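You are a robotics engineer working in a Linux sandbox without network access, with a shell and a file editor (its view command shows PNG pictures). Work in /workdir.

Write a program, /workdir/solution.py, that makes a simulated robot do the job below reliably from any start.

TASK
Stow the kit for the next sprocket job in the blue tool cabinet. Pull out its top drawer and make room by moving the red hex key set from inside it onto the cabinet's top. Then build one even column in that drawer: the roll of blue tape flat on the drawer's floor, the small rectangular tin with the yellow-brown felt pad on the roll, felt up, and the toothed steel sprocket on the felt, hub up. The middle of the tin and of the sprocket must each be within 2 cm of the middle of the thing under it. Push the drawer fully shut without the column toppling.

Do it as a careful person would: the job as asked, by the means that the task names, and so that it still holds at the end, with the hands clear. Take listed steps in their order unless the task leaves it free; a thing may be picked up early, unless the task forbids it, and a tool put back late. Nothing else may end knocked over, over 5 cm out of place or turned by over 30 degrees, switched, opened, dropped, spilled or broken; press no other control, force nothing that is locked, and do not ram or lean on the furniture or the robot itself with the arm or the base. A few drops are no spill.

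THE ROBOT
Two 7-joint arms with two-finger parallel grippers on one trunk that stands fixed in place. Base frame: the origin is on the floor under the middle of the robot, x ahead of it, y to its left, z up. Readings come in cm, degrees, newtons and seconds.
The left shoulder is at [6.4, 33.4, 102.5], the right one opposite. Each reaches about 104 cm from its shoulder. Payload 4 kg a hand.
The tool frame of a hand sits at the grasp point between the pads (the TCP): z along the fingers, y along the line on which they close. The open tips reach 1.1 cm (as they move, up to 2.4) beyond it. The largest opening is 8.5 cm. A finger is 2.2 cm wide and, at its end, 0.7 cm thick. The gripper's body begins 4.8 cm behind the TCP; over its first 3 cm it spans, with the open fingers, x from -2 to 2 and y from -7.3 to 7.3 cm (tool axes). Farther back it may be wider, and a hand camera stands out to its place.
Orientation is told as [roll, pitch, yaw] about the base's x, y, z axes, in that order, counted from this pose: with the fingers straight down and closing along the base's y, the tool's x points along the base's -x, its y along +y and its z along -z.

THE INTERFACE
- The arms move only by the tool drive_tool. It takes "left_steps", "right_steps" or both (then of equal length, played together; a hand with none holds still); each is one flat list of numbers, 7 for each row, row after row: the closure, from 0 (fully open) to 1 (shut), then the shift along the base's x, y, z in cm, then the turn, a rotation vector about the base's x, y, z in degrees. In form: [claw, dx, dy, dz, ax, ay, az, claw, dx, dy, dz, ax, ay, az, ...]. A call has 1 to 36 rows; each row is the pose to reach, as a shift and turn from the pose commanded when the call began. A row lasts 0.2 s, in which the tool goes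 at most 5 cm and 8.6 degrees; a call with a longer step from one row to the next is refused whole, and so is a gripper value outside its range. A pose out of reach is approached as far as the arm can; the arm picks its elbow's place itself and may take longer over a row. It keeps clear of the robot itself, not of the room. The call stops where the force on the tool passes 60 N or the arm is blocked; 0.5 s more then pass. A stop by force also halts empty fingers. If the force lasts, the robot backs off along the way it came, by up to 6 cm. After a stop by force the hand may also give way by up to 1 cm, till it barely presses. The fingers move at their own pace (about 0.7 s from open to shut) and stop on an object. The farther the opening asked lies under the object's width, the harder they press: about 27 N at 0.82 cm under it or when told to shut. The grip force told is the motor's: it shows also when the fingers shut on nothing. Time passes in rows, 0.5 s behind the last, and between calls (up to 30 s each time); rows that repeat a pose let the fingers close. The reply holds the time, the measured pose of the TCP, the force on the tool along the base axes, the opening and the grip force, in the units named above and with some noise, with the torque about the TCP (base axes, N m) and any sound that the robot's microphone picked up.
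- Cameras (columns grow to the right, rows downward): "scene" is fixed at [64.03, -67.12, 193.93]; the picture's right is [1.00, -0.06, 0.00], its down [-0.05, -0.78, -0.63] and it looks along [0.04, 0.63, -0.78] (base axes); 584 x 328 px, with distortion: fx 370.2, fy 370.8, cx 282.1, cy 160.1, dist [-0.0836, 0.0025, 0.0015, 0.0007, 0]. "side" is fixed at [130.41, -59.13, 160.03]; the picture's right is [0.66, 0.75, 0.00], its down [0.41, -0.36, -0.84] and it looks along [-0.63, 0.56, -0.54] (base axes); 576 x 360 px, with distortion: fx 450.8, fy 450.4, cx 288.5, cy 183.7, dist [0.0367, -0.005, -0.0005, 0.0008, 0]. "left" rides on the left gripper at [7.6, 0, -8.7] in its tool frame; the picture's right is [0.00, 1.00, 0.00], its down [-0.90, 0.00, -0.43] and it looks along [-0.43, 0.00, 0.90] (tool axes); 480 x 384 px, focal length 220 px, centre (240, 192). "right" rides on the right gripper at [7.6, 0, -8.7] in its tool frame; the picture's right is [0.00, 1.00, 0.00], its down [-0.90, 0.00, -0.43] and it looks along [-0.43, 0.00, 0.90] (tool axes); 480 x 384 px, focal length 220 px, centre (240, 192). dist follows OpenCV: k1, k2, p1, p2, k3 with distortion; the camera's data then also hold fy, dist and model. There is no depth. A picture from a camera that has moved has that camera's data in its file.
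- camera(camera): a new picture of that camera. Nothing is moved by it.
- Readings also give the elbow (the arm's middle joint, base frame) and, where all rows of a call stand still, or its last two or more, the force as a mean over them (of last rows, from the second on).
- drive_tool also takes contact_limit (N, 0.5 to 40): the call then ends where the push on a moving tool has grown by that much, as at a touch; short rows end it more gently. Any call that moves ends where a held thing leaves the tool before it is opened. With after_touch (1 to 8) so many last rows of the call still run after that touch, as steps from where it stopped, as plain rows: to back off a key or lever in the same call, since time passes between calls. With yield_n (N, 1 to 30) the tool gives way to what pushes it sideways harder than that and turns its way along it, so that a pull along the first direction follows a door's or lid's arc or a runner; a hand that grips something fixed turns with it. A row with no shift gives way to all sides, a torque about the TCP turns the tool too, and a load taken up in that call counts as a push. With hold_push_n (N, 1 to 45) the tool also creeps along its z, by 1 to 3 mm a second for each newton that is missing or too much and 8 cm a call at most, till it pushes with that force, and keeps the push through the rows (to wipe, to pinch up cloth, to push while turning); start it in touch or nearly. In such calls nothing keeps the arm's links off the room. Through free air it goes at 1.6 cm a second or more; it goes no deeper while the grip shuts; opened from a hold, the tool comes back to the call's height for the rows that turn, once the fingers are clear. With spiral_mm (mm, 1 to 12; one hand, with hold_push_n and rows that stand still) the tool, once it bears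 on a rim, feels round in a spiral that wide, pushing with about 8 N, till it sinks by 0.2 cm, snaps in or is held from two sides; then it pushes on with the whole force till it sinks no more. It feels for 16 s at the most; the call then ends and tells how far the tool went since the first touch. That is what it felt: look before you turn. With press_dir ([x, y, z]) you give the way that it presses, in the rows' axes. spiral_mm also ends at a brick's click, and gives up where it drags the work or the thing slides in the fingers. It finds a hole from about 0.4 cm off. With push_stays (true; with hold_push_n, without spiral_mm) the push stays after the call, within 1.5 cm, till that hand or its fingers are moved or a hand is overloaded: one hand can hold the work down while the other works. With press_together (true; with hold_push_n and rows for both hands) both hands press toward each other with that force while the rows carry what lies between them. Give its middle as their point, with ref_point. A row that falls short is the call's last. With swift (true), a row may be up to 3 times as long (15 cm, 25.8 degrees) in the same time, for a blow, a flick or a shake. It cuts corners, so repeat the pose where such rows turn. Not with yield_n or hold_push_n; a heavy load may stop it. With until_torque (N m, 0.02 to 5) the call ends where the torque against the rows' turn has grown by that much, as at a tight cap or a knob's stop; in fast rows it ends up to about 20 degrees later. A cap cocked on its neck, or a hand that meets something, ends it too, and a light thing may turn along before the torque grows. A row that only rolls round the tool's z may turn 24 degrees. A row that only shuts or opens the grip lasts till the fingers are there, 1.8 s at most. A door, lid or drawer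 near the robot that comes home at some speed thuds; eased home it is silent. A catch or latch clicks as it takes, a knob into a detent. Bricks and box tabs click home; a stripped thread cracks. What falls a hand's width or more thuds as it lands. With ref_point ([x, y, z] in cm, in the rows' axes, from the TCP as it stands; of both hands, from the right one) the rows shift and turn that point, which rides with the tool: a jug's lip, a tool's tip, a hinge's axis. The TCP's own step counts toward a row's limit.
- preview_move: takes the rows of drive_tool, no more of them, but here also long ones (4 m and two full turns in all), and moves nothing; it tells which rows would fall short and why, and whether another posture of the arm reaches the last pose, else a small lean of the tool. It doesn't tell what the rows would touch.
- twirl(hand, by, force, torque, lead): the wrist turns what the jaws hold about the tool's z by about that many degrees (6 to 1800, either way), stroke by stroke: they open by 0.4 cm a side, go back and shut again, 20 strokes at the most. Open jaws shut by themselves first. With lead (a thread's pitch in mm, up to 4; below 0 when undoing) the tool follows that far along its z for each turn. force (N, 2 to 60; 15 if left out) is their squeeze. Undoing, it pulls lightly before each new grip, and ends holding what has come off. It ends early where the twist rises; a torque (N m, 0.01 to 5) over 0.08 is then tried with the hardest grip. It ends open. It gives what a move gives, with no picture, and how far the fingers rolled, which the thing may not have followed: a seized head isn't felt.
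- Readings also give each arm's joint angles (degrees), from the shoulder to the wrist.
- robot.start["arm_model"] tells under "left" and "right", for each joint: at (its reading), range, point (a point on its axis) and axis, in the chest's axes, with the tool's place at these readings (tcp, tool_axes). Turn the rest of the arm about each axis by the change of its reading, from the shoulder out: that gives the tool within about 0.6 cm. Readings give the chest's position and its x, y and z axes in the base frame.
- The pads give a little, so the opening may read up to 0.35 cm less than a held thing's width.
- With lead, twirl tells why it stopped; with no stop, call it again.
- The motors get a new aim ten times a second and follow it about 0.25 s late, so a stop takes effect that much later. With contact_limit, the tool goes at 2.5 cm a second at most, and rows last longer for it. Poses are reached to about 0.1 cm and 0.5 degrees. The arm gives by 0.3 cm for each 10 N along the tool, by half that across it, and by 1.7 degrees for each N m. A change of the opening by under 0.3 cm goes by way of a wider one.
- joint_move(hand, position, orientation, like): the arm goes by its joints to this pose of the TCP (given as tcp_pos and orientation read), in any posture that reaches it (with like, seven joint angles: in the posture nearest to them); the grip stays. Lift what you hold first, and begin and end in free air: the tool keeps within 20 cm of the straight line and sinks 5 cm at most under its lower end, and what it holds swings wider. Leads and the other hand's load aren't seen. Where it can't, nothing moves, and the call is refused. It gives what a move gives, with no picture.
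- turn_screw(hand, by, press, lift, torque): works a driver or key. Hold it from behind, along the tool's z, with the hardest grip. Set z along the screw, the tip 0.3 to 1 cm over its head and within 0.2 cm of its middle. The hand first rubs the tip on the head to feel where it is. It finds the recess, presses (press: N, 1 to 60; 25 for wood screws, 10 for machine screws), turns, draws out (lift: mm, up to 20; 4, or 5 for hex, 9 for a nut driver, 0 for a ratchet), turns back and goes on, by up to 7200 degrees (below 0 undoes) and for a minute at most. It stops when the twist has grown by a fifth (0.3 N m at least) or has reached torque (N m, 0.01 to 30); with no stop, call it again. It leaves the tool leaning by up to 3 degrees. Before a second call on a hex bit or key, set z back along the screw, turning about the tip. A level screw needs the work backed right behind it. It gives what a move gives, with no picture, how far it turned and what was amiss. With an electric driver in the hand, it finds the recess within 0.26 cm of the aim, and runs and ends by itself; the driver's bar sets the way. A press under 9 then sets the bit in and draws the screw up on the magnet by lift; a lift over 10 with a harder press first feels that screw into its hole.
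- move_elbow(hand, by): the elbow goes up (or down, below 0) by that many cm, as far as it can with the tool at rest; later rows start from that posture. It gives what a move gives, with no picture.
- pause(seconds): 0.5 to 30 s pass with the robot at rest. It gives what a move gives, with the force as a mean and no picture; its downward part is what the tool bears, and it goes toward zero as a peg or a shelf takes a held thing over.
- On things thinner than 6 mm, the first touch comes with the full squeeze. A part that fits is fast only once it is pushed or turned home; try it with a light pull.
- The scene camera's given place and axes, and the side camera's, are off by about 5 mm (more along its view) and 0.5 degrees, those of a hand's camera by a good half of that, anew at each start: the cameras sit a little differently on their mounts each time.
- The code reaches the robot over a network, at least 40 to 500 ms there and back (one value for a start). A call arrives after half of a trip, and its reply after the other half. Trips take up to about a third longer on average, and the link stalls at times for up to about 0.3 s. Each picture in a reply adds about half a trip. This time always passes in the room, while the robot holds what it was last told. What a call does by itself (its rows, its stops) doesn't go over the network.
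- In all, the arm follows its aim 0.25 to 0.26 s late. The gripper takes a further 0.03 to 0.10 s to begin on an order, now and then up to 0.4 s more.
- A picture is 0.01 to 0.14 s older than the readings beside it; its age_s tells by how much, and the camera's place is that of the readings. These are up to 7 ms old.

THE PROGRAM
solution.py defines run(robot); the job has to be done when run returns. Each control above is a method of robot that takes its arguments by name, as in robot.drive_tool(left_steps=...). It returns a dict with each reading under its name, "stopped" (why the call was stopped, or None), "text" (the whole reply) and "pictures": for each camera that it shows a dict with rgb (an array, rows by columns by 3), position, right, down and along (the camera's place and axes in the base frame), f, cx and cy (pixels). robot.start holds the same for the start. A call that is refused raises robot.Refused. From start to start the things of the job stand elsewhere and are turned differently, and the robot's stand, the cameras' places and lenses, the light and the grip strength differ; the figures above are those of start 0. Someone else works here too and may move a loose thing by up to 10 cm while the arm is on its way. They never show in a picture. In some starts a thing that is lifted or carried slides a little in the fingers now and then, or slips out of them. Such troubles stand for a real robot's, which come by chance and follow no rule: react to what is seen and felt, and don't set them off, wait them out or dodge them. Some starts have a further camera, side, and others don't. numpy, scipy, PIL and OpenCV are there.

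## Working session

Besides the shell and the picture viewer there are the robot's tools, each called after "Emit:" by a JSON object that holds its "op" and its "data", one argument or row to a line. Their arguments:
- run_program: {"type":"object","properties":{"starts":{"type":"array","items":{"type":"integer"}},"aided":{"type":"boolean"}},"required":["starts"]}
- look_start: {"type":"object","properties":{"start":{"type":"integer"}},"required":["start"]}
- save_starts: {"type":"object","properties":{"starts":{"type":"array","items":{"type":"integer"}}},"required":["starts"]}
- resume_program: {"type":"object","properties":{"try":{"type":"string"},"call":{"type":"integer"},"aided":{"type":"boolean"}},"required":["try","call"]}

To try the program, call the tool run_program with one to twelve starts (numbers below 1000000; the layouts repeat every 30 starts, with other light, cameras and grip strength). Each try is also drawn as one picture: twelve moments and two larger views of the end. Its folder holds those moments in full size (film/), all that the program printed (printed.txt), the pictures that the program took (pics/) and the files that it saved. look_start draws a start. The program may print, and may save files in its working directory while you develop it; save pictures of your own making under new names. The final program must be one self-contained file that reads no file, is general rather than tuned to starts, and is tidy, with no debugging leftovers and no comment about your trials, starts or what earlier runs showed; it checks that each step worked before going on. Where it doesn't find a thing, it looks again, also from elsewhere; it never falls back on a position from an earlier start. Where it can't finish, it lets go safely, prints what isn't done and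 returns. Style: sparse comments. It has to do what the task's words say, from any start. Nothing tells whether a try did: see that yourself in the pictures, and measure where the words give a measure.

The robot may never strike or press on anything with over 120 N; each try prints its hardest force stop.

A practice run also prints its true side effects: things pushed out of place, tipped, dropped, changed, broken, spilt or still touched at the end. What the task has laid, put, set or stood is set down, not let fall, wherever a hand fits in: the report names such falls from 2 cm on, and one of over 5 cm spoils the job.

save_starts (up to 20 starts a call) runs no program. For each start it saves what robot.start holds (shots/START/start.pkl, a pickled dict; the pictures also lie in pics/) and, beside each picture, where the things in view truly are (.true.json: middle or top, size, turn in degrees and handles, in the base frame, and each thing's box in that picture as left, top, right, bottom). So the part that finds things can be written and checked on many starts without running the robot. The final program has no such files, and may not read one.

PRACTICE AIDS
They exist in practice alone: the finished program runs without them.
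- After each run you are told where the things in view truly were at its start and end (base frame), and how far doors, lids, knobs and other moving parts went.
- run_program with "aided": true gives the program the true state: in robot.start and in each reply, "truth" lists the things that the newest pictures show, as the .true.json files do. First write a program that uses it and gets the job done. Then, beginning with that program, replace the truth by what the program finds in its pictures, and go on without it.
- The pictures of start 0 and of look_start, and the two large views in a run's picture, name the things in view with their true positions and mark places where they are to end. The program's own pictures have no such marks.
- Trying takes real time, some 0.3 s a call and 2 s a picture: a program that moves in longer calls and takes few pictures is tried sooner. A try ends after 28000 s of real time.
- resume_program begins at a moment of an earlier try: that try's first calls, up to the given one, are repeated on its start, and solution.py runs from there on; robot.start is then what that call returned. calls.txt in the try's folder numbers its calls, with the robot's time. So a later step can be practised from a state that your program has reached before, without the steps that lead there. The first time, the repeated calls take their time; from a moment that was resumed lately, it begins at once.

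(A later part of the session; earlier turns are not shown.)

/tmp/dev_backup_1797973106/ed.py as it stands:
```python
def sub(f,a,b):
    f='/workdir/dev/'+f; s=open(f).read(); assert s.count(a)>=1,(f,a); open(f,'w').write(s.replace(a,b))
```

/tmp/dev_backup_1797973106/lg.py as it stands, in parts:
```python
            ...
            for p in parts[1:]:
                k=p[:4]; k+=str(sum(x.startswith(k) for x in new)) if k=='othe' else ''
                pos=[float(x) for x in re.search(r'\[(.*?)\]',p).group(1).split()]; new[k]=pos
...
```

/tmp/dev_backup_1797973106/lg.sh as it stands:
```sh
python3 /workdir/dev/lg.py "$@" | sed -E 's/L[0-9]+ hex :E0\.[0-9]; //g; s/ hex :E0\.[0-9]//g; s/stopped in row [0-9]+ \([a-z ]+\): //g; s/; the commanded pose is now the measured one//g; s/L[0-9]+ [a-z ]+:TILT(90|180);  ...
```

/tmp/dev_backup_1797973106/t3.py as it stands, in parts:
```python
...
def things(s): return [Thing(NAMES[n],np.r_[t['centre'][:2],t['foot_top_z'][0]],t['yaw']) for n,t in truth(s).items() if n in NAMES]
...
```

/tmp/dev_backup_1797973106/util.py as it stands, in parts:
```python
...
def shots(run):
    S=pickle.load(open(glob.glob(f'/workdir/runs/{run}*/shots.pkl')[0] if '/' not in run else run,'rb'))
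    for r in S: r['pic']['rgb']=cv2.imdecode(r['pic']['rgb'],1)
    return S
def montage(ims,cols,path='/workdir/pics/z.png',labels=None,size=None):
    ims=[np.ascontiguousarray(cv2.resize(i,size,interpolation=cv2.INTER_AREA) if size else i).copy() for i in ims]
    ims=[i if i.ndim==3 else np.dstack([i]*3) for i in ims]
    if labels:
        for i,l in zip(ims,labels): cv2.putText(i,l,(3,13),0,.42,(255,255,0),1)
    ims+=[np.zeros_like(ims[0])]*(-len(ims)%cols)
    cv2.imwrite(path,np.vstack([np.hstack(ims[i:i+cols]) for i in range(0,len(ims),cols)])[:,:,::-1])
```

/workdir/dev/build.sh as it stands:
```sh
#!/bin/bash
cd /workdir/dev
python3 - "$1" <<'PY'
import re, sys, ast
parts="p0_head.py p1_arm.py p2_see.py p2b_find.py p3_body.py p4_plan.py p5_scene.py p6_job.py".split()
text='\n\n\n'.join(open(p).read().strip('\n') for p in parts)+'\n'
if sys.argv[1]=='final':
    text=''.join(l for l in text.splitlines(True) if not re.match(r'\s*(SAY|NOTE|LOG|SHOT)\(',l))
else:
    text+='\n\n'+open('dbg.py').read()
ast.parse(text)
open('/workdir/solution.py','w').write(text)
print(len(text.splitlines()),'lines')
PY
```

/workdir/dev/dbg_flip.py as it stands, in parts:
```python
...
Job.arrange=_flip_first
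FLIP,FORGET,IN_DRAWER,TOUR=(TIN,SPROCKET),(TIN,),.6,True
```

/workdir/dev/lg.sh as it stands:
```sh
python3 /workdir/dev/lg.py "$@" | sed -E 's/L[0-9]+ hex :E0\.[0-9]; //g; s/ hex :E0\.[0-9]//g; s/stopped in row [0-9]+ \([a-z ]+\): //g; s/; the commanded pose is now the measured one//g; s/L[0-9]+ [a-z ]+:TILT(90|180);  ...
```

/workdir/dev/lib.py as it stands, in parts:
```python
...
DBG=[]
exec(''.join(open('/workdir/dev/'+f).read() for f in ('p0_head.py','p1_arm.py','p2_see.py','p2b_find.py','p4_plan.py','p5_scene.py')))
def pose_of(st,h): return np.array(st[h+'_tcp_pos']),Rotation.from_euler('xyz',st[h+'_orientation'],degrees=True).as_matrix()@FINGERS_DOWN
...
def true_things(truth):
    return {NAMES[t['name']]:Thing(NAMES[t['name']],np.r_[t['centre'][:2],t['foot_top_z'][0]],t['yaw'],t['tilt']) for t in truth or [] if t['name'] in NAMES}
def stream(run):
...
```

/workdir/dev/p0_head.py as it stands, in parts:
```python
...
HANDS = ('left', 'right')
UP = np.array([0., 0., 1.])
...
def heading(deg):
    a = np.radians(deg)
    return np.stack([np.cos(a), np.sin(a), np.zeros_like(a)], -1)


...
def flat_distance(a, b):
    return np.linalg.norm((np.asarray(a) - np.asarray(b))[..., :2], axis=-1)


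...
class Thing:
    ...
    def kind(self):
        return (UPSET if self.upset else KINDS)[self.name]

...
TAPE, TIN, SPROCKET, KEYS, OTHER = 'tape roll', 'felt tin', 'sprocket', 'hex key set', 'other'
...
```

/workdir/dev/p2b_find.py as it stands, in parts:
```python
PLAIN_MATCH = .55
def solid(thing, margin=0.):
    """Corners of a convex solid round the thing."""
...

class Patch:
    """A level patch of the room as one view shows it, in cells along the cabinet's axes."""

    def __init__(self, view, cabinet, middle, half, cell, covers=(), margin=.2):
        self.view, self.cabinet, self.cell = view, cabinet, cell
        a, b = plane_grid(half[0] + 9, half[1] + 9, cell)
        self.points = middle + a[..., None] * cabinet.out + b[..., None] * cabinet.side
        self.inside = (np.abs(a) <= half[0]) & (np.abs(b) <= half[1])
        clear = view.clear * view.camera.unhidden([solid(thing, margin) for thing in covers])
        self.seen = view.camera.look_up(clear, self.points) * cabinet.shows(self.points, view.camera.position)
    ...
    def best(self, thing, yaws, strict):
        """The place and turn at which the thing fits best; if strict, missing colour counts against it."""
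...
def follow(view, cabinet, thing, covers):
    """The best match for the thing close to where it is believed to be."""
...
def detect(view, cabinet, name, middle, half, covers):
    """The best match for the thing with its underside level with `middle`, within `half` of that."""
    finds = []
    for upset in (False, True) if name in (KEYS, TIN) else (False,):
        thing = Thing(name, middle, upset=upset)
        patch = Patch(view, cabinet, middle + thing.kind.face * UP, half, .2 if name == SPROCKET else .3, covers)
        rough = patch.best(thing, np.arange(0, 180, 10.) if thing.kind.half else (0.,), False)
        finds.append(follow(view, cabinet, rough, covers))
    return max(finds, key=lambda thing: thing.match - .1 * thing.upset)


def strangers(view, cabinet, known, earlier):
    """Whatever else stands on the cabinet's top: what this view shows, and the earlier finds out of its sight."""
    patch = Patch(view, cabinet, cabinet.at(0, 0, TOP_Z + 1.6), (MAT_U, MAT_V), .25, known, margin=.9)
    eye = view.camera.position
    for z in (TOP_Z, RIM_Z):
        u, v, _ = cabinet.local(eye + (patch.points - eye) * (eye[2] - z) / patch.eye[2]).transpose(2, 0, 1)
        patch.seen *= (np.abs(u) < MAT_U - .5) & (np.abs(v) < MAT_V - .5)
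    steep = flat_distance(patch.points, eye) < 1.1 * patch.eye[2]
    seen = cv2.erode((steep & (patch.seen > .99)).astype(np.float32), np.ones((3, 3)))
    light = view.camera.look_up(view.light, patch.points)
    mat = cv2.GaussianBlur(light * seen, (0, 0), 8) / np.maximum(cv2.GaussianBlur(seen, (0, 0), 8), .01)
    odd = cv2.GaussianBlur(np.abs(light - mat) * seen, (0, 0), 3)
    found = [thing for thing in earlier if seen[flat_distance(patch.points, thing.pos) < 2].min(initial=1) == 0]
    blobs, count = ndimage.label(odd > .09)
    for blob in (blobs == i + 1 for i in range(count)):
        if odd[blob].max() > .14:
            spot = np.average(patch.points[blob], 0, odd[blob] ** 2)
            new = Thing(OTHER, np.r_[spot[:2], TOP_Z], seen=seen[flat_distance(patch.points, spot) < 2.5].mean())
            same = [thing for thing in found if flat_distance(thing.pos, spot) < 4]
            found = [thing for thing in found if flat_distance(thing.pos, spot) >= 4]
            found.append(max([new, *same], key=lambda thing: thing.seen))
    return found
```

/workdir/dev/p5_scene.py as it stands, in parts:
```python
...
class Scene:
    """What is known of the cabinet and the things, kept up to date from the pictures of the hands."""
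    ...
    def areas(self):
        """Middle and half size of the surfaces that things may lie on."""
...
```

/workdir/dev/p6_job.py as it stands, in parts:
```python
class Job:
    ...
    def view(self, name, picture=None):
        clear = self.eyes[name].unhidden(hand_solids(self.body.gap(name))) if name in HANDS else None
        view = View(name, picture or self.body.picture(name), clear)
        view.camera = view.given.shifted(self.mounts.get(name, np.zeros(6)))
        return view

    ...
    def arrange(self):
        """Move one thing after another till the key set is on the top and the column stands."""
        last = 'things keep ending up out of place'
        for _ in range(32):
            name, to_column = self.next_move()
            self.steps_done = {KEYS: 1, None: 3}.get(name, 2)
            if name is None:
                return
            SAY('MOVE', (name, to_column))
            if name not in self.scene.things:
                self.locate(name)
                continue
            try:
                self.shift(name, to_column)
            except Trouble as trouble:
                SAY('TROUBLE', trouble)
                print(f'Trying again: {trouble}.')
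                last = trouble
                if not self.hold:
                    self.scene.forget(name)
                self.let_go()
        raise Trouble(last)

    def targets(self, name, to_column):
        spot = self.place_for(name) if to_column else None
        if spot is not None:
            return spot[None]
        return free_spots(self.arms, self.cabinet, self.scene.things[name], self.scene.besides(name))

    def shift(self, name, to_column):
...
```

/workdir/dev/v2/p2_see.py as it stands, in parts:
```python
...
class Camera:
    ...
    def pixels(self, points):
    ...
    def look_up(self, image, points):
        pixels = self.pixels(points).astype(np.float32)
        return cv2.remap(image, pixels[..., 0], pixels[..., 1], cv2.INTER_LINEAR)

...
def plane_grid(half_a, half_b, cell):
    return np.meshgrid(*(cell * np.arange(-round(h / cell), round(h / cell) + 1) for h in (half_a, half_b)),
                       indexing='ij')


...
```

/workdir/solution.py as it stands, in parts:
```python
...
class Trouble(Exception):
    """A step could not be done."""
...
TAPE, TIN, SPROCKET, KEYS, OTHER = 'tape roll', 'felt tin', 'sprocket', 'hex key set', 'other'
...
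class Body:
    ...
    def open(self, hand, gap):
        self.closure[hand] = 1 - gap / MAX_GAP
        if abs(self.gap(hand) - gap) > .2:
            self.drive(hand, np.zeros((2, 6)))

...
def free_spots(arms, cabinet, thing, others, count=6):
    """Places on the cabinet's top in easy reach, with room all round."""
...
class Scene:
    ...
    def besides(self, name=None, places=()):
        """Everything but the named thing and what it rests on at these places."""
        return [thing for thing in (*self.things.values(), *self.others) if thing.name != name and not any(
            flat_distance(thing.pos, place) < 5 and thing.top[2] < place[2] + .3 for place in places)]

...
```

Emit:
{"op": "run_program", "data": {
  "starts": [21,6],
  "aided": true
}}

```text
start 21: the program ran to its end; ended at 1341 s after 573 calls; force stops 0; side effects: sprocket1 tipped; oil pad tipped; picture: runs/018_start21/film.png
truly, at the start (base frame, cm): top tool cabinet drawer middle [56.7, -21.3, 87.2], slid to 0.0 (shut 0.0, open 37.5); tool cabinet top top [63.6, -28.3, 96.0], turned -135.0 degrees; masking tape middle [67.6, -28.7, 97.2], turned -73.0 degrees; oiled felt pad middle [78.8, -16.4, 96.9], turned 163.0 degrees; timing sprocket middle [64.9, -4.8, 97.2], turned -33.0 degrees; socket middle [59.9, -46.2, 97.4], turned -135.0 degrees
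truly, at the end (base frame, cm): top tool cabinet drawer middle [31.2, 4.1, 87.2], slid to 35.93 (shut 0.0, open 37.5); hex key set middle [50.5, -24.9, 97.4], turned 148.0 degrees; tool cabinet top top [63.6, -28.3, 96.0], turned -135.0 degrees; masking tape middle [67.6, -28.7, 97.2], turned -73.0 degrees; top tool cabinet drawer inside top [37.6, -2.2, 85.2], turned -135.0 degrees; oiled felt pad middle [49.3, -13.9, 97.6], turned -113.0 degrees; timing sprocket middle [29.5, -12.7, 86.4], turned 96.0 degrees
truly, parts that move: top tool cabinet drawer slides from 0 (shut) to 375 (open) mm: 0 at the start, 0 to 359.3 on the way, 359.3 at the end; second tool cabinet drawer slides from 0 (shut) to 375 (open) mm: 0 at the start, 0 to 0 on the way, 0 at the end; third tool cabinet drawer slides from 0 (shut) to 375 (open) mm: 0 at the start, 0 to 0 on the way, 0 at the end; fourth tool cabinet drawer slides from 0 (shut) to 375 (open) mm: 0 at the start, 0 to 0 on the way, 0 at the end
Trying again: the sprocket did not arrive (stopped in row 9 (right hand): the held thing left the tool; the commanded pose is now the measured one).
Trying again: the sprocket was not gripped.
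Trying again: the sprocket was not gripped.
Trying again: the sprocket was not gripped.
Trying again: the sprocket was not gripped.
Trying again: the sprocket was not gripped.
Trying again: the sprocket was not gripped.
Trying again: the sprocket was not gripped.
Trying again: the sprocket was not gripped.
Trying again: the sprocket was not gripped.
Trying again: the sprocket was not gripped.
Trying again: the sprocket was not gripped.
Trying again: the sprocket was not gripped.
Trying again: the sprocket was not gripped.
Trying again: the sprocket was not gripped.
Trying again: the sprocket was not gripped.
Trying again: the sprocket was not gripped.
Trying again: the sprocket was not gripped.
Trying again: the sprocket was not gripped.
Trying again: the sprocket was not gripped.
Trying again: the sprocket was not gripped.
Trying again: the sprocket was not gripped.
Stopped: the sprocket did not arrive (stopped in row 9 (right hand): the held thing left the tool; the commanded pose is now the measured one).
Not done: build the column; shut the drawer

start 6: the program ran to its end; ended at 1377 s after 609 calls; force stops 0; side effects: sprocket1 tipped; oil pad tipped; picture: runs/018_start6/film.png
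truly, at the start (base frame, cm): top tool cabinet drawer middle [63.7, 21.3, 87.2], slid to 0.0 (shut 0.0, open 37.5); tool cabinet top top [70.7, 28.3, 96.0], turned -45.0 degrees; masking tape middle [83.2, 10.1, 97.2], turned -135.0 degrees; oiled felt pad middle [59.5, 34.6, 96.9], turned 160.0 degrees; timing sprocket middle [46.8, 28.3, 97.2], turned -52.0 degrees
truly, at the end (base frame, cm): top tool cabinet drawer middle [38.2, -4.3, 87.2], slid to 36.14 (shut 0.0, open 37.5); hex key set middle [58.4, 48.8, 97.4], turned -179.0 degrees; tool cabinet top top [70.7, 28.3, 96.0], turned -45.0 degrees; masking tape middle [83.2, 10.1, 97.2], turned -135.0 degrees; top tool cabinet drawer inside top [44.5, 2.1, 85.2], turned -45.0 degrees; oiled felt pad middle [47.0, 8.8, 86.2], turned -179.0 degrees; timing sprocket middle [44.1, 6.2, 88.3], turned 34.0 degrees
truly, parts that move: top tool cabinet drawer slides from 0 (shut) to 375 (open) mm: 0 at the start, 0 to 361.4 on the way, 361.4 at the end; second tool cabinet drawer slides from 0 (shut) to 375 (open) mm: 0 at the start, 0 to 0 on the way, 0 at the end; third tool cabinet drawer slides from 0 (shut) to 375 (open) mm: 0 at the start, 0 to 0 on the way, 0 at the end; fourth tool cabinet drawer slides from 0 (shut) to 375 (open) mm: 0 at the start, 0 to 0 on the way, 0 at the end
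Trying again: the sprocket was not gripped.
Trying again: the sprocket was not gripped.
Trying again: the sprocket was not gripped.
Trying again: the sprocket was not gripped.
Trying again: the sprocket was not gripped.
Trying again: the sprocket was not gripped.
Trying again: the sprocket was not gripped.
Trying again: the sprocket was not gripped.
Trying again: the sprocket was not gripped.
Trying again: the sprocket was not gripped.
Trying again: the sprocket was not gripped.
Trying again: the sprocket was not gripped.
Trying again: the sprocket was not gripped.
Trying again: the sprocket was not gripped.
Trying again: the sprocket was not gripped.
Trying again: the sprocket was not gripped.
Trying again: the sprocket was not gripped.
Trying again: the sprocket was not gripped.
Trying again: the sprocket was not gripped.
Trying again: the sprocket was not gripped.
Trying again: the sprocket was not gripped.
Trying again: the sprocket was not gripped.
Trying again: the sprocket was not gripped.
Trying again: the sprocket was not gripped.
Stopped: things keep ending up out of place.
Not done: build the column; shut the drawer
```

```bash
cd /workdir/dev && sed -i 's/k=p\[:4\]; k+=/k=p[:5].strip(); k+=/; s/if k==.othe. else/if k[:4]=="othe" else/' lg.py && W=420 ./lg.sh '018_start21' | head -22; W=420 ./lg.sh '018_start6' | head -14; grep -A14 'HAND OVER' ../runs/018_start6/log.txt | cut -c1-190 | head -32
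```

```text
== 018_start21
 ('sprocket', False) TAKE right 1.91 tilt 0.0 L20 -felt!; 
     drive r t406.1 p[29.44, -12.76, 98.54] o[-0.1, 0.1, 179.9]STOP the held thing left the tool
 TROUBLE the sprocket did not arrive (the held thing left the tool) L22 +felt![35.3, 13.4, 85.2]m0.57 felt!:E22.7 felt!:TILT170 spro:E1.9 spro:TILT180 -spro!; 
 ('sprocket', False) TAKE right 1.92 tilt 0.0 L23 felt!:E22.7 felt!:TILT170 spro:E1.9 spro:TILT180; L24 felt!:E22.7 felt!:TILT170 spro:E1.9 spro:TILT180; MISSED L25 felt!:E22.7 felt!:TILT170 spro:E1.9 spro:TILT180; 
 ('sprocket', False) TAKE right 1.92 tilt 0.0 L26 felt!:E22.7 felt!:TILT170 spro:E1.9 spro:TILT180; L27 felt!:E22.7 felt!:TILT170 spro:E1.9 spro:TILT180; MISSED L28 felt!:E22.7 felt!:TILT170 spro:E1.9 spro:TILT180; 
 ('sprocket', False) DRAG L29 felt!:E22.7 felt!:TILT170 spro:E1.9 spro:TILT180; L30 felt!:E22.7 felt!:TILT170 spro:E1.9 spro:TILT180; 
 ('sprocket', False) TAKE right 1.89 tilt 0.0 L31 felt!:E22.7 felt!:TILT170 spro:E1.9 spro:TILT180; L32 felt!:E22.7 felt!:TILT170 spro:E1.9 spro:TILT180; MISSED L33 felt!:E22.7 felt!:TILT170 spro:E1.9 spro:TILT180; 
 ('sprocket', False) TAKE right 1.79 tilt 0.0 L34 felt!:E22.7 felt!:TILT170 spro:E1.9 spro:TILT180; L35 felt!:E22.7 felt!:TILT170 spro:E1.9 spro:TILT180; MISSED L36 felt!:E22.7 felt!:TILT170 spro:E1.9 spro:TILT180; 
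 ('sprocket', False) DRAG L37 felt!:E22.7 felt!:TILT170 spro:E1.9 spro:TILT180 +othe1[20.8, 5.5, 96.0]m0.0; L38 felt!:E22.7 felt!:TILT170 spro:E1.9 spro:TILT180; 
 ('sprocket', False) TAKE right 1.36 tilt 0.0 L39 felt!:E22.7 felt!:TILT170 spro:E1.9 spro:TILT180; L40 felt!:E22.7 felt!:TILT170 spro:E1.9 spro:TILT180; MISSED L41 felt!:E22.7 felt!:TILT170 spro:E1.9 spro:TILT180; 
 ('sprocket', False) TAKE right 1.33 tilt 0.0 L42 felt!:E22.7 felt!:TILT170 spro:E1.9 spro:TILT180; L43 felt!:E22.7 felt!:TILT170 spro:E1.9 spro:TILT180; MISSED L44 felt!:E22.7 felt!:TILT170 spro:E1.9 spro:TILT180; 
 ('sprocket', False) DRAG L45 felt!:E22.7 felt!:TILT170 spro:E1.9 spro:TILT180; L46 felt!:E22.7 felt!:TILT170 spro:E1.9 spro:TILT180; 
 ('sprocket', False) TAKE right 1.28 tilt 0.0 L47 felt!:E22.7 felt!:TILT170 spro:E1.9 spro:TILT180; L48 felt!:E22.7 felt!:TILT170 spro:E1.9 spro:TILT180; MISSED L49 felt!:E22.7 felt!:TILT170 spro:E1.9 spro:TILT180; 
 ('sprocket', False) TAKE right 1.16 tilt 0.0 L50 felt!:E22.7 felt!:TILT170 spro:E1.9 spro:TILT180; L51 felt!:E22.7 felt!:TILT170 spro:E1.9 spro:TILT180; MISSED L52 felt!:E22.7 felt!:TILT170 spro:E1.9 spro:TILT180; 
 ('sprocket', False) DRAG L53 hex:E0.7 felt!:E22.7 felt!:TILT170 spro:E1.9 spro:TILT180 ~othe1[20.6, 5.4, 96.0]>[18.1, 3.5, 96.0] +othe2[21.0, -5.0, 96.0]m0.0; L54 hex:E0.7 felt!:E22.7 felt!:TILT170 spro:E1.9 spro:TILT180 ~othe1[18.1, 3.5, 96.0]>[21.0, -5.0, 96.0] ~othe2[21.0, -5.0, 96.0]>[18.1, 3.5, 96.0]; 
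 ('sprocket', False) TAKE right 0.95 tilt 0.0 L55 hex:E0.7 felt!:E22.7 felt!:TILT170 spro:E1.9 spro:TILT180; L56 hex:E0.7 felt!:E22.7 felt!:TILT170 spro:E1.9 spro:TILT180; MISSED L57 hex:E0.7 felt!:E22.7 felt!:TILT170 spro:E1.9 spro:TILT180; 
 ('sprocket', False) TAKE right 0.79 tilt 45.0 L58 hex:E0.7 felt!:E22.7 felt!:TILT170 spro:E1.9 spro:TILT180; L59 hex:E0.7 felt!:E22.7 felt!:TILT170 spro:E1.9 spro:TILT180; MISSED L60 hex:E0.7 felt!:E22.7 felt!:TILT170 spro:E1.9 spro:TILT180; 
 ('sprocket', False) DRAG L61 hex:E0.7 felt!:E22.7 felt!:TILT170 spro:E1.9 spro:TILT180; L62 hex:E0.7 felt!:E22.7 felt!:TILT170 spro:E1.9 spro:TILT180; 
 ('sprocket', False) TAKE left 0.74 tilt 35.0 L63 hex:E0.7 felt!:E22.7 felt!:TILT170 spro:E1.9 spro:TILT180; L64 felt!:E22.7 felt!:TILT170 spro:E1.9 spro:TILT180; MISSED L65 hex:E0.7 felt!:E22.7 felt!:TILT170 spro:E1.9 spro:TILT180; 
 ('sprocket', False) TAKE right 0.58 tilt 15.0 L66 hex:E0.7 felt!:E22.7 felt!:TILT170 spro:E1.9 spro:TILT180; L67 hex:E0.7 felt!:E22.7 felt!:TILT170 spro:E2.0 spro:TILT180; MISSED L68 hex:E0.7 felt!:E22.7 felt!:TILT170 spro:E1.9 spro:TILT180; 
 ('sprocket', False) DRAG L69 hex:E0.7 felt!:E22.7 felt!:TILT170 spro:E1.9 spro:TILT180; L70 hex:E0.7 felt!:E22.7 felt!:TILT170 spro:E1.9 spro:TILT180; 
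== 018_start6
 ('sprocket', False) DRAG L27 spro:E2.5 spro:TILT180 -felt!; L28 +felt![33.4, -3.0, 87.7]m0.62 felt!:E3.8 felt!:TILT180 ~spro[31.0, -3.1, 89.6]>[34.8, -3.4, 89.6] spro:E2.6 spro:TILT180; 
 ('sprocket', False) TAKE left 1.92 tilt 0.0 L29 felt!:E3.8 felt!:TILT180 spro:E2.5 spro:TILT180; L30 felt!:E3.8 felt!:TILT180 spro:E2.6 spro:TILT180; MISSED L31 felt!:E3.8 felt!:TILT180 spro:E2.5 spro:TILT180; 
 ('sprocket', False) TAKE left 1.92 tilt 0.0 L32 felt!:E3.8 felt!:TILT180 spro:E2.5 spro:TILT180; L33 felt!:E3.8 felt!:TILT180 spro:E2.6 spro:TILT180; MISSED L34 felt!:E3.8 felt!:TILT180 spro:E2.6 spro:TILT180; 
 ('sprocket', False) DRAG L35 felt!:E3.8 felt!:TILT180 spro:E2.5 spro:TILT180; L36 felt!:E3.8 felt!:TILT180 spro:E2.5 spro:TILT180; 
 ('sprocket', False) TAKE left 1.9 tilt 0.0 L37 felt!:E3.8 felt!:TILT180 spro:E2.5 spro:TILT180; L38 felt!:E3.8 felt!:TILT180 spro:E2.6 spro:TILT180; MISSED L39 felt!:E3.8 felt!:TILT180 spro:E2.6 spro:TILT180; 
 ('sprocket', False) TAKE left 1.85 tilt 0.0 L40 felt!:E3.8 felt!:TILT180 spro:E2.6 spro:TILT180; L41 felt!:E3.8 felt!:TILT180 spro:E2.6 spro:TILT180; MISSED L42 felt!:E3.8 felt!:TILT180 spro:E2.6 spro:TILT180; 
 ('sprocket', False) DRAG L43 felt!:E3.8 felt!:TILT180 spro:E2.5 spro:TILT180; L44 felt!:E3.8 felt!:TILT180 spro:E2.5 spro:TILT180; 
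 ('sprocket', False) TAKE left 1.45 tilt 0.0 L45 felt!:E3.8 felt!:TILT180 spro:E2.5 spro:TILT180; L46 felt!:E3.8 felt!:TILT180 spro:E2.6 spro:TILT180; MISSED L47 felt!:E3.8 felt!:TILT180 spro:E2.5 spro:TILT180; 
 ('sprocket', False) TAKE left 1.41 tilt 0.0 L48 felt!:E3.8 felt!:TILT180 spro:E2.5 spro:TILT180; L49 felt!:E3.8 felt!:TILT180 spro:E2.5 spro:TILT180; MISSED L50 felt!:E3.8 felt!:TILT180 spro:E2.5 spro:TILT180; 
 ('sprocket', False) DRAG L51 felt!:E3.8 felt!:TILT180 spro:E2.5 spro:TILT180; L52 felt!:E3.8 felt!:TILT180 spro:E2.5 spro:TILT180; 
 ('sprocket', False) TAKE left 1.2 tilt 0.0 L53 felt!:E3.8 felt!:TILT180 spro:E2.5 spro:TILT180; L54 felt!:E3.8 felt!:TILT180 spro:E2.6 spro:TILT180; MISSED L55 felt!:E3.8 felt!:TILT180 spro:E2.5 spro:TILT180; 
 ('sprocket', False) TAKE left 1.18 tilt 0.0 L56 felt!:E3.8 felt!:TILT180 spro:E2.6 spro:TILT180; L57 felt!:E3.8 felt!:TILT180 spro:E2.6 spro:TILT180; MISSED L58 felt!:E3.8 felt!:TILT180 spro:E2.6 spro:TILT180; 
 ('sprocket', False) DRAG L59 felt!:E3.8 felt!:TILT180 spro:E2.5 spro:TILT180; L60 felt!:E3.8 felt!:TILT180 spro:E2.5 spro:TILT180; 
HAND OVER right 4.117422504714012
  drive l t192.0 p[48.95, 9.35, 110.29] o[90.0, 10.5, 170.5] F[0.5, 0.4, -3.3] w7.0 g36.9 q[-26, 46, -29, 97, -66, 85, 55] 
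  swing r t197.6 p[43.54, -10.96, 114.05] o[0.3, 0.1, -179.0] F[1.0, -0.3, 0.8] w8.53 g0.0 q[30, 17, 0, 69, 0, 94, -30] 
  drive r t202.0 p[43.5, 1.21, 109.66] o[-90.1, 10.5, 170.5] F[0.4, -0.4, -0.8] w8.53 g0.0 q[-8, 32, -19, 128, -104, 74, 82] 
  drive r t206.4 p[44.74, 8.06, 109.64] o[-90.0, 10.5, 170.5] F[-0.1, 0.1, -0.4] w8.53 g0.1 q[1, 34, -22, 123, -113, 68, 84] 
  drive r t208.1 p[44.7, 8.03, 109.62] o[-90.0, 10.5, 170.4] F[1.8, 0.4, -0.3] w7.02 g36.7 q[1, 34, -22, 123, -113, 68, 84] 
  drive l t209.3 p[48.88, 9.33, 110.33] o[90.0, 10.5, 170.4] F[-0.3, -0.8, -0.5] w8.53 g0.2 q[-26, 46, -29, 97, -66, 85, 55] 
  drive l t211.3 p[50.04, 16.23, 110.35] o[90.0, 10.5, 170.5] F[0.8, 0.4, -0.4] w8.53 g0.1 q[-32, 47, -27, 91, -61, 92, 52] 
  drive l t215.7 p[50.08, 28.48, 113.99] o[0.2, -0.1, 160.2] F[0.4, -0.7, 0.8] w8.53 g0.1 q[-2, 19, -12, 67, 4, 95, 11] 
  swing l t220.0 p[8.54, 62.92, 118.96] o[0.1, 9.8, -94.8] F[-0.3, 0.5, 0.2] w8.53 g0.0 q[-80, -9, 4, 89, 1, 90, -1] 
  drive r t225.4 p[44.83, 8.66, 102.58] o[-0.1, -0.2, -178.9] F[0.2, 0.1, -0.1] w7.02 g37.0 q[54, 38, 15, 57, -10, 86, -40] 
  drive r t226.4 p[44.83, 8.66, 102.58] o[-0.1, -0.2, -178.9] F[0.3, -0.3, -0.6] w7.02 g36.5 q[54, 38, 15, 57, -10, 86, -40] 
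TROUBLE no arm can set down the felt tin
  drive r t227.6 p[44.83, 8.66, 102.58] o[-0.1, -0.2, -178.9] F[0.5, 0.6, 0.9] w7.02 g36.7 q[54, 38, 15, 57, -10, 86, -40] 
  drive r t232.6 p[44.76, 8.63, 94.33] o[-0.1, -0.2, -178.9] F[0.2, -0.4, 0.5] w7.02 g36.5 q[54, 40, 14, 68, -10, 73, -39] 
--
HAND OVER right 4.917382622672903
  drive l t279.6 p[47.23, 10.77, 109.91] o[89.9, -39.6, 170.7] F[0.2, -0.5, -4.0] w4.93 g36.8 q[-20, 42, -16, 100, -70, 94, 11] 
  swing r t285.3 p[43.55, -10.96, 114.03] o[0.1, 0.0, -179.9] F[-0.5, 0.1, 1.1] w8.53 g0.1 q[29, 17, -2, 69, 1, 94, -31] 
  drive r t289.7 p[45.36, 0.54, 110.01] o[-90.1, 9.3, 170.4] F[-1.2, 0.1, -0.1] w8.53 g0.1 q[-10, 33, -20, 125, -101, 74, 78] 
  drive r t294.1 p[46.6, 7.43, 109.95] o[-90.1, 9.3, 170.5] F[-0.2, -0.2, 0.0] w8.53 g0.1 q[-1, 35, -23, 120, -110, 67, 80] 
  drive r t295.8 p[46.62, 7.39, 109.89] o[-89.8, 9.2, 170.3] F[1.8, -1.9, -0.5] w7.71 g36.8 q[-1, 35, -23, 120, -111, 67, 80] 
  drive l t297.6 p[47.19, 10.89, 109.98] o[90.1, -39.5, 170.5] F[0.4, -0.1, -1.2] w8.52 g0.0 q[-21, 42, -16, 100, -69, 94, 11] 
  drive l t299.6 p[48.3, 17.67, 109.96] o[90.0, -39.5, 170.5] F[0.5, -0.6, 0.2] w8.52 g0.1 q[-26, 44, -14, 95, -64, 101, 9] 
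  drive l t303.9 p[50.13, 28.38, 113.97] o[0.1, -0.2, -149.9] F[-0.5, 0.3, 0.1] w8.52 g0.1 q[6, 18, 0, 67, 0, 95, -36] 
  swing l t308.6 p[8.62, 62.87, 119.0] o[0.1, 10.1, -95.1] F[0.2, 0.0, -1.1] w8.52 g0.0 q[-81, -9, 4, 89, 1, 90, 0] 
  drive r t313.9 p[46.85, 8.67, 103.15] o[-0.3, 0.1, 180.0] F[0.3, 0.9, -0.1] w7.71 g36.9 q[53, 40, 18, 52, -12, 89, -39] 
  drive r t314.9 p[46.85, 8.67, 103.14] o[-0.3, 0.1, 180.0] F[0.1, 1.0, -0.3] w7.71 g36.2 q[53, 40, 18, 52, -12, 89, -39] 
TROUBLE no arm can set down the sprocket
  drive r t316.2 p[46.85, 8.67, 103.14] o[-0.3, 0.1, 180.0] F[0.4, 0.0, -0.2] w7.71 g36.2 q[53, 40, 18, 52, -12, 89, -39] 
  drive r t321.1 p[46.77, 8.68, 94.9] o[-0.3, 0.0, 180.0] F[-1.4, -0.3, 0.6] w7.71 g36.8 q[54, 42, 17, 64, -12, 75, -38] 
```

```bash
cd /workdir/dev && cat > t21.py <<'EOF'
from lib import *
tiles=[];lab=[]
for run,idx in (('018_start21',(14,15,17,18,19,20,21,22,23,24,29,59)),('018_start6',(14,15,17,18,19,20,21,22,23,24,27,29))):
    S=stream(run)
    for i in idx:
        r=S[i]; T=true_things(r['truth'])
        if SPROCKET not in T: continue
        t=T[SPROCKET]; v=r['view']()
        a,b=plane_grid(7,7,.07); P=t.pos+2.4*UP+np.stack([a,b,0*a],-1)
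        tiles.append(v.camera.look_up(v.rgb,P)); lab.append(f'{run[-2:]} {i} t{t.match}')
montage(tiles,6,labels=lab)
EOF
python3 t21.py
```

```text
(no output)
```

View /workdir/pics/z.png

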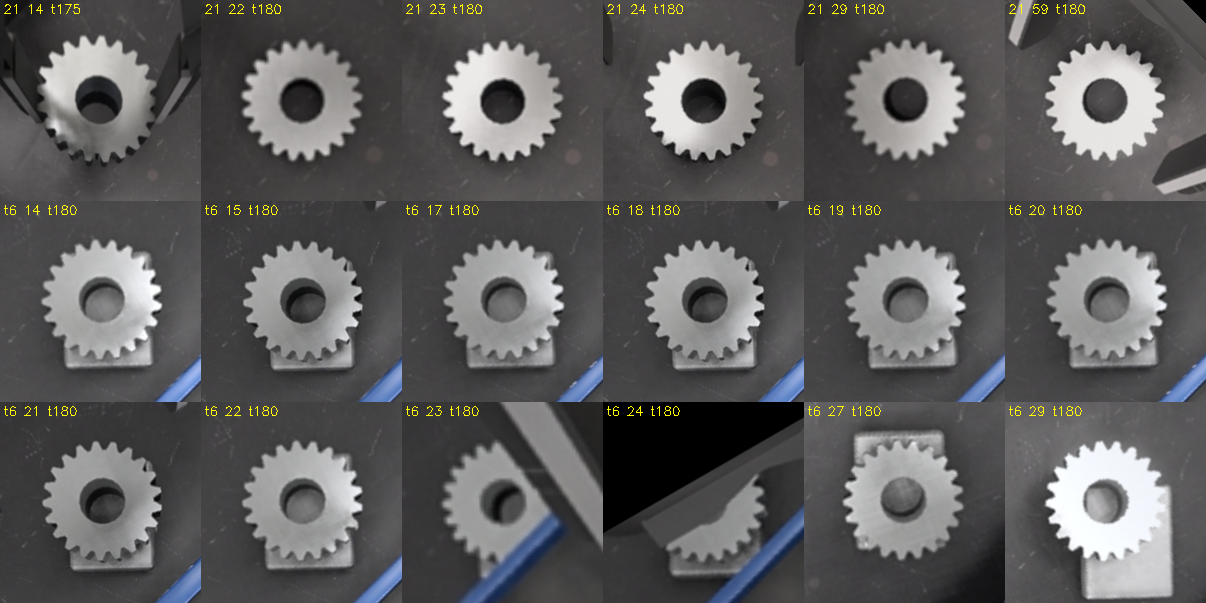

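```bash
cd /workdir/dev && cat > /tmp/e4.py <<'EOF'
import sys,re; sys.path.insert(0,'/workdir/dev')
from ed import sub
sub('p2b_find.py', '''class Patch:
''', '''def hub_contrast(view, sprocket):
    """How much darker than its disc the sprocket is where its hub should be."""
    radii = np.array([2., 3.])[:, None, None]
    rings = sprocket.pos + sprocket.kind.face * UP + radii * heading(np.arange(0, 360, 10.))
    (hub, disc), clear = (view.camera.look_up(image, rings) for image in (view.light, view.clear))
    return np.percentile((disc - hub) * clear.min(0), 70)


class Patch:
''')
EOF
python3 /tmp/e4.py; cat > t22.py <<'EOF'
from lib import *
import os
up=[];down=[];tin=[];false=[]
runs=sorted(os.path.basename(os.path.dirname(p)) for p in glob.glob('/workdir/runs/01[0248]*/shots.pkl'))
for run in runs[int(sys.argv[1])::2]:
    S=stream(run)
    for i,r in enumerate(S[:45]):
        if 'view' not in r or r['cam'] not in HANDS: continue
        T=true_things(r['truth']); v=r['view'](); c=r['cab']
        if SPROCKET in T:
            t=T[SPROCKET]
            if t.match<5 or t.match>174:
                f=detect(v,c,SPROCKET,t.pos,(2,2),[])
                if f.match>PLAIN_MATCH and f.seen>.55: (up if t.match<5 else down).append((round(float(hub_contrast(v,f)),2),run,i))
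        over=TIN in T and T[TIN].match>174
        if over or i%4==0:
            for middle,half in Scene(c).areas():
                th=Thing(TIN,middle,upset=True)
                p=Patch(v,c,middle+1.9*UP,half,.3,[])
                f=follow(v,c,p.best(th,np.arange(0,180,10.),False),[])
                if f.seen>.55 and f.match>.3:
                    near={n:round(float(flat_distance(t.pos,f.pos)),1) for n,t in T.items() if flat_distance(t.pos,f.pos)<6}
                    (tin if over and near.get(TIN,9)<2 else false).append((round(float(f.match),2),round(float(f.seen),2),near,run,i))
print('up',len(up),sorted(up)[:10]); print('down',len(down),sorted(down)[::-1][:10])
print('tin',len(tin),[(a,b,c.get(TIN)) for a,b,c,*_ in sorted(tin,key=lambda x:x[0])]); print('false',len(false),sorted(false,key=lambda x:-x[0])[:12])
EOF
for k in 0 1; do OMP_NUM_THREADS=1 OPENBLAS_NUM_THREADS=1 timeout 560 python3 t22.py $k > /tmp/t22_$k.txt 2>&1 & done; wait; cat /tmp/t22_[01].txt
```

```text
up 126 [(0.0, '014_start91', 13), (0.0, '014_start96', 19), (0.48, '014_start91', 22), (0.51, '010_start51', 20), (0.52, '014_start91', 23), (0.53, '012_start65', 34), (0.55, '012_start65', 33), (0.56, '010_start51', 21), (0.59, '010_start57', 20), (0.61, '010_start46', 1)]
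down 23 [(0.08, '018_start21', 44), (0.06, '018_start21', 42), (0.05, '018_start21', 22), (0.04, '018_start21', 43), (0.04, '018_start21', 41), (0.04, '018_start21', 39), (0.04, '018_start21', 30), (0.03, '018_start21', 29), (0.03, '018_start21', 25), (0.02, '018_start21', 23)]
tin 0 []
false 35 [(0.94, 0.89, {}, '018_start21', 16), (0.87, 0.6, {}, '014_start91', 24), (0.69, 0.79, {}, '018_start21', 12), (0.65, 0.58, {'sprocket': 0.7}, '018_start21', 0), (0.62, 1.0, {'sprocket': 0.3}, '018_start21', 28), (0.61, 1.0, {'sprocket': 0.4}, '018_start21', 32), (0.61, 1.0, {'sprocket': 0.4}, '018_start21', 36), (0.59, 1.0, {}, '018_start21', 20), (0.57, 1.0, {'sprocket': 0.2}, '018_start21', 24), (0.56, 1.0, {'sprocket': 0.2}, '018_start21', 44), (0.53, 1.0, {'sprocket': 0.5}, '012_start62', 16), (0.53, 0.98, {}, '014_start96', 24)]
up 166 [(0.0, '010_start58', 20), (0.0, '012_start61', 13), (0.0, '012_start61', 16), (0.0, '012_start66', 13), (0.4, '010_start56', 0), (0.4, '014_start90', 22), (0.44, '012_start61', 23), (0.44, '012_start66', 18), (0.44, '012_start66', 24), (0.44, '014_start99', 28)]
down 30 [(0.07, '018_start6', 15), (0.06, '018_start6', 21), (0.06, '018_start6', 18), (0.04, '018_start6', 43), (0.04, '018_start6', 40), (0.03, '018_start6', 41), (0.03, '018_start6', 27), (0.02, '018_start6', 44), (0.02, '018_start6', 42), (0.02, '018_start6', 38)]
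tin 35 [(0.49, 1.0, 0.4), (0.5, 1.0, 0.4), (0.5, 1.0, 0.4), (0.54, 1.0, 0.5), (0.56, 1.0, 0.5), (0.57, 1.0, 0.6), (0.59, 1.0, 0.4), (0.61, 1.0, 0.6), (0.61, 1.0, 0.2), (0.62, 1.0, 0.8), (0.62, 1.0, 0.2), (0.64, 1.0, 0.5), (0.64, 1.0, 0.5), (0.64, 1.0, 0.4), (0.65, 1.0, 0.3), (0.66, 1.0, 0.3), (0.67, 1.0, 0.3), (0.67, 1.0, 0.3), (0.67, 1.0, 0.3), (0.67, 1.0, 0.3), (0.67, 1.0, 0.3), (0.68, 1.0, 0.2), (0.69, 1.0, 0.3), (0.7, 1.0, 0.3), (0.93, 1.0, 0.3), (0.94, 0.99, 0.2), (0.96, 0.95, 0.2), (0.96, 1.0, 0.2), (0.96, 1.0, 0.3), (0.96, 1.0, 0.3), (0.96, 0.95, 0.2), (0.96, 1.0, 0.2), (0.96, 1.0, 0.3), (0.96, 1.0, 0.3), (0.98, 0.68, 0.3)]
false 47 [(0.67, 0.78, {}, '012_start61', 8), (0.64, 0.62, {}, '010_start52', 24), (0.6, 0.65, {'sprocket': 0.7}, '012_start66', 0), (0.59, 0.81, {}, '012_start63', 24), (0.59, 0.64, {'sprocket': 0.7}, '012_start66', 24), (0.59, 0.63, {}, '018_start6', 35), (0.57, 0.69, {'sprocket': 0.7}, '012_start66', 18), (0.56, 0.75, {'sprocket': 0.4}, '010_start56', 0), (0.55, 1.0, {'sprocket': 0.4}, '012_start66', 20), (0.55, 1.0, {'sprocket': 0.3}, '012_start66', 26), (0.54, 0.63, {}, '018_start6', 36), (0.52, 0.85, {}, '018_start6', 42)]
```

```bash
cd /workdir/dev && cat > t23.py <<'EOF'
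from lib import *
ims=[];lab=[]
for run,i in (('018_start21',16),('014_start91',24),('018_start21',12),('012_start61',8),('014_start91',13),('010_start58',20),('012_start61',16),('012_start66',13)):
    r=stream(run)[i]; v=r['view'](); c=r['cab']; im=v.rgb.copy()
    for middle,half in Scene(c).areas():
        th=Thing(TIN,middle,upset=True)
        f=follow(v,c,Patch(v,c,middle+1.9*UP,half,.3,[]).best(th,np.arange(0,180,10.),False),[])
        if f.match>.6 and f.seen>.55: cv2.polylines(im,[cv2.convexHull(v.camera.pixels(solid(f)).round().astype(np.int32))],True,(0,255,0),1)
    ims.append(im); lab.append(f'{run} {i}')
montage(ims,4,labels=lab,size=(360,288))
EOF
python3 t23.py
```

```text
(no output)
```

View /workdir/pics/z.png

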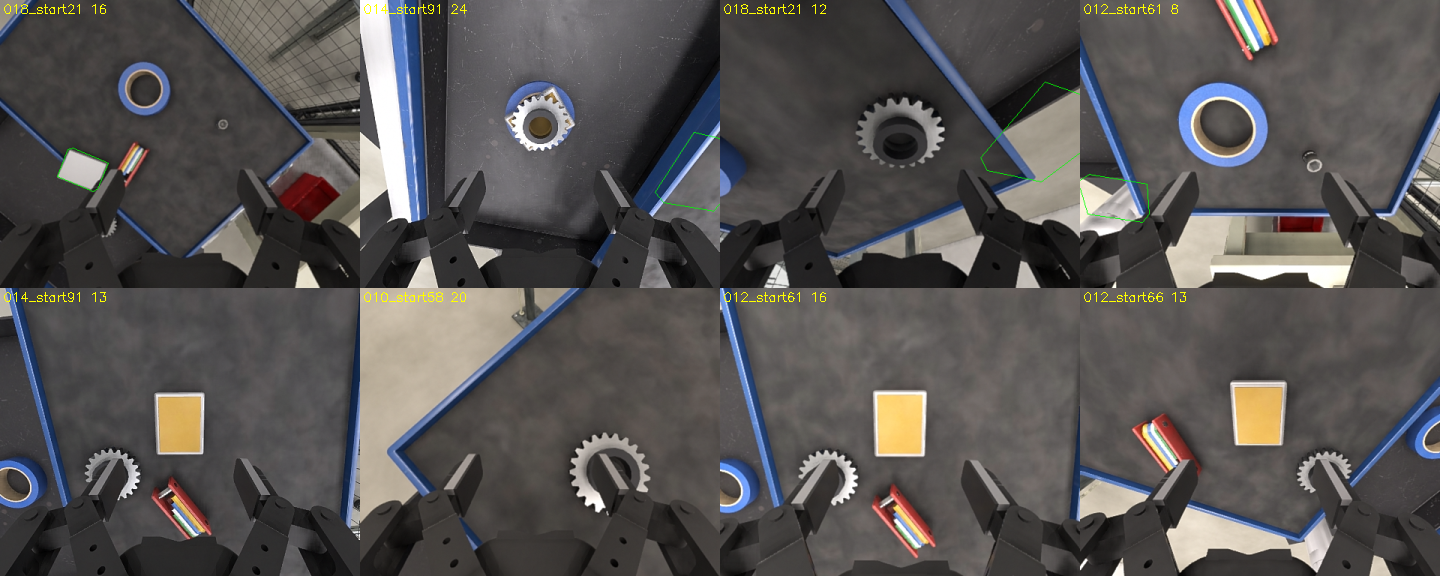

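```bash
cd /workdir/dev && cat > /tmp/e5.py <<'EOF'
import sys,re; sys.path.insert(0,'/workdir/dev')
from ed import sub
s=open('p2b_find.py').read()
a,b=s.index('def hub_contrast('),s.index('class Patch:')
s=s[:a]+'''def lacks_hub(view, sprocket):
    """Whether the sprocket is as light as its disc where the dark hub should be."""
    radii = np.array([2., 3.])[:, None, None]
    rings = sprocket.pos + sprocket.kind.face * UP + radii * heading(np.arange(0, 360, 10.))
    (hub, disc), clear = (view.camera.look_up(image, rings) for image in (view.light, view.clear))
    contrast = (disc - hub)[clear.min(0) > .99]
    return len(contrast) > 15 and np.percentile(contrast, 70) < .2


'''+s[b:]
a,b=s.index('    finds = []\n    for upset'),s.index('def strangers(')
s=s[:a]+'''    def search(thing):
        patch = Patch(view, cabinet, middle + thing.kind.face * UP, half, .2 if name == SPROCKET else .3, covers)
        rough = patch.best(thing, np.arange(0, 180, 10.) if thing.kind.half else (0.,), False)
        return follow(view, cabinet, rough, covers)

    upright = search(Thing(name, middle))
    if name == TAPE or name == SPROCKET and not lacks_hub(view, upright):
        return upright
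    upset = search(Thing(name, middle, upset=True))
    if name == TIN and min(upset.match, upset.seen) < .8:
        return upright
    return upset if name == SPROCKET or upset.match > upright.match + .1 else upright


'''+s[b:]
open('p2b_find.py','w').write(s)
sub('p6_job.py', """        last = 'things keep ending up out of place'
""", "")
sub('p6_job.py', """                last = trouble
""", "")
sub('p6_job.py', "raise Trouble(last)", "raise Trouble('things keep ending up out of place')")
sub('p6_job.py', """        return free_spots(self.arms, self.cabinet, self.scene.things[name], self.scene.besides(name))
""", """        arms = {hand: self.arms[hand] for hand in (self.hold[:1] if self.hold else HANDS)}
        return free_spots(arms, self.cabinet, self.scene.things[name], self.scene.besides(name))
""")
sub('dbg_flip.py', "(TIN,SPROCKET),(TIN,),.6,True", "(TIN,SPROCKET),(TIN,SPROCKET),.6,False")
EOF
python3 /tmp/e5.py; ./build.sh; cat dbg_flip.py >> ../solution.py
```

```text
1664 lines
```

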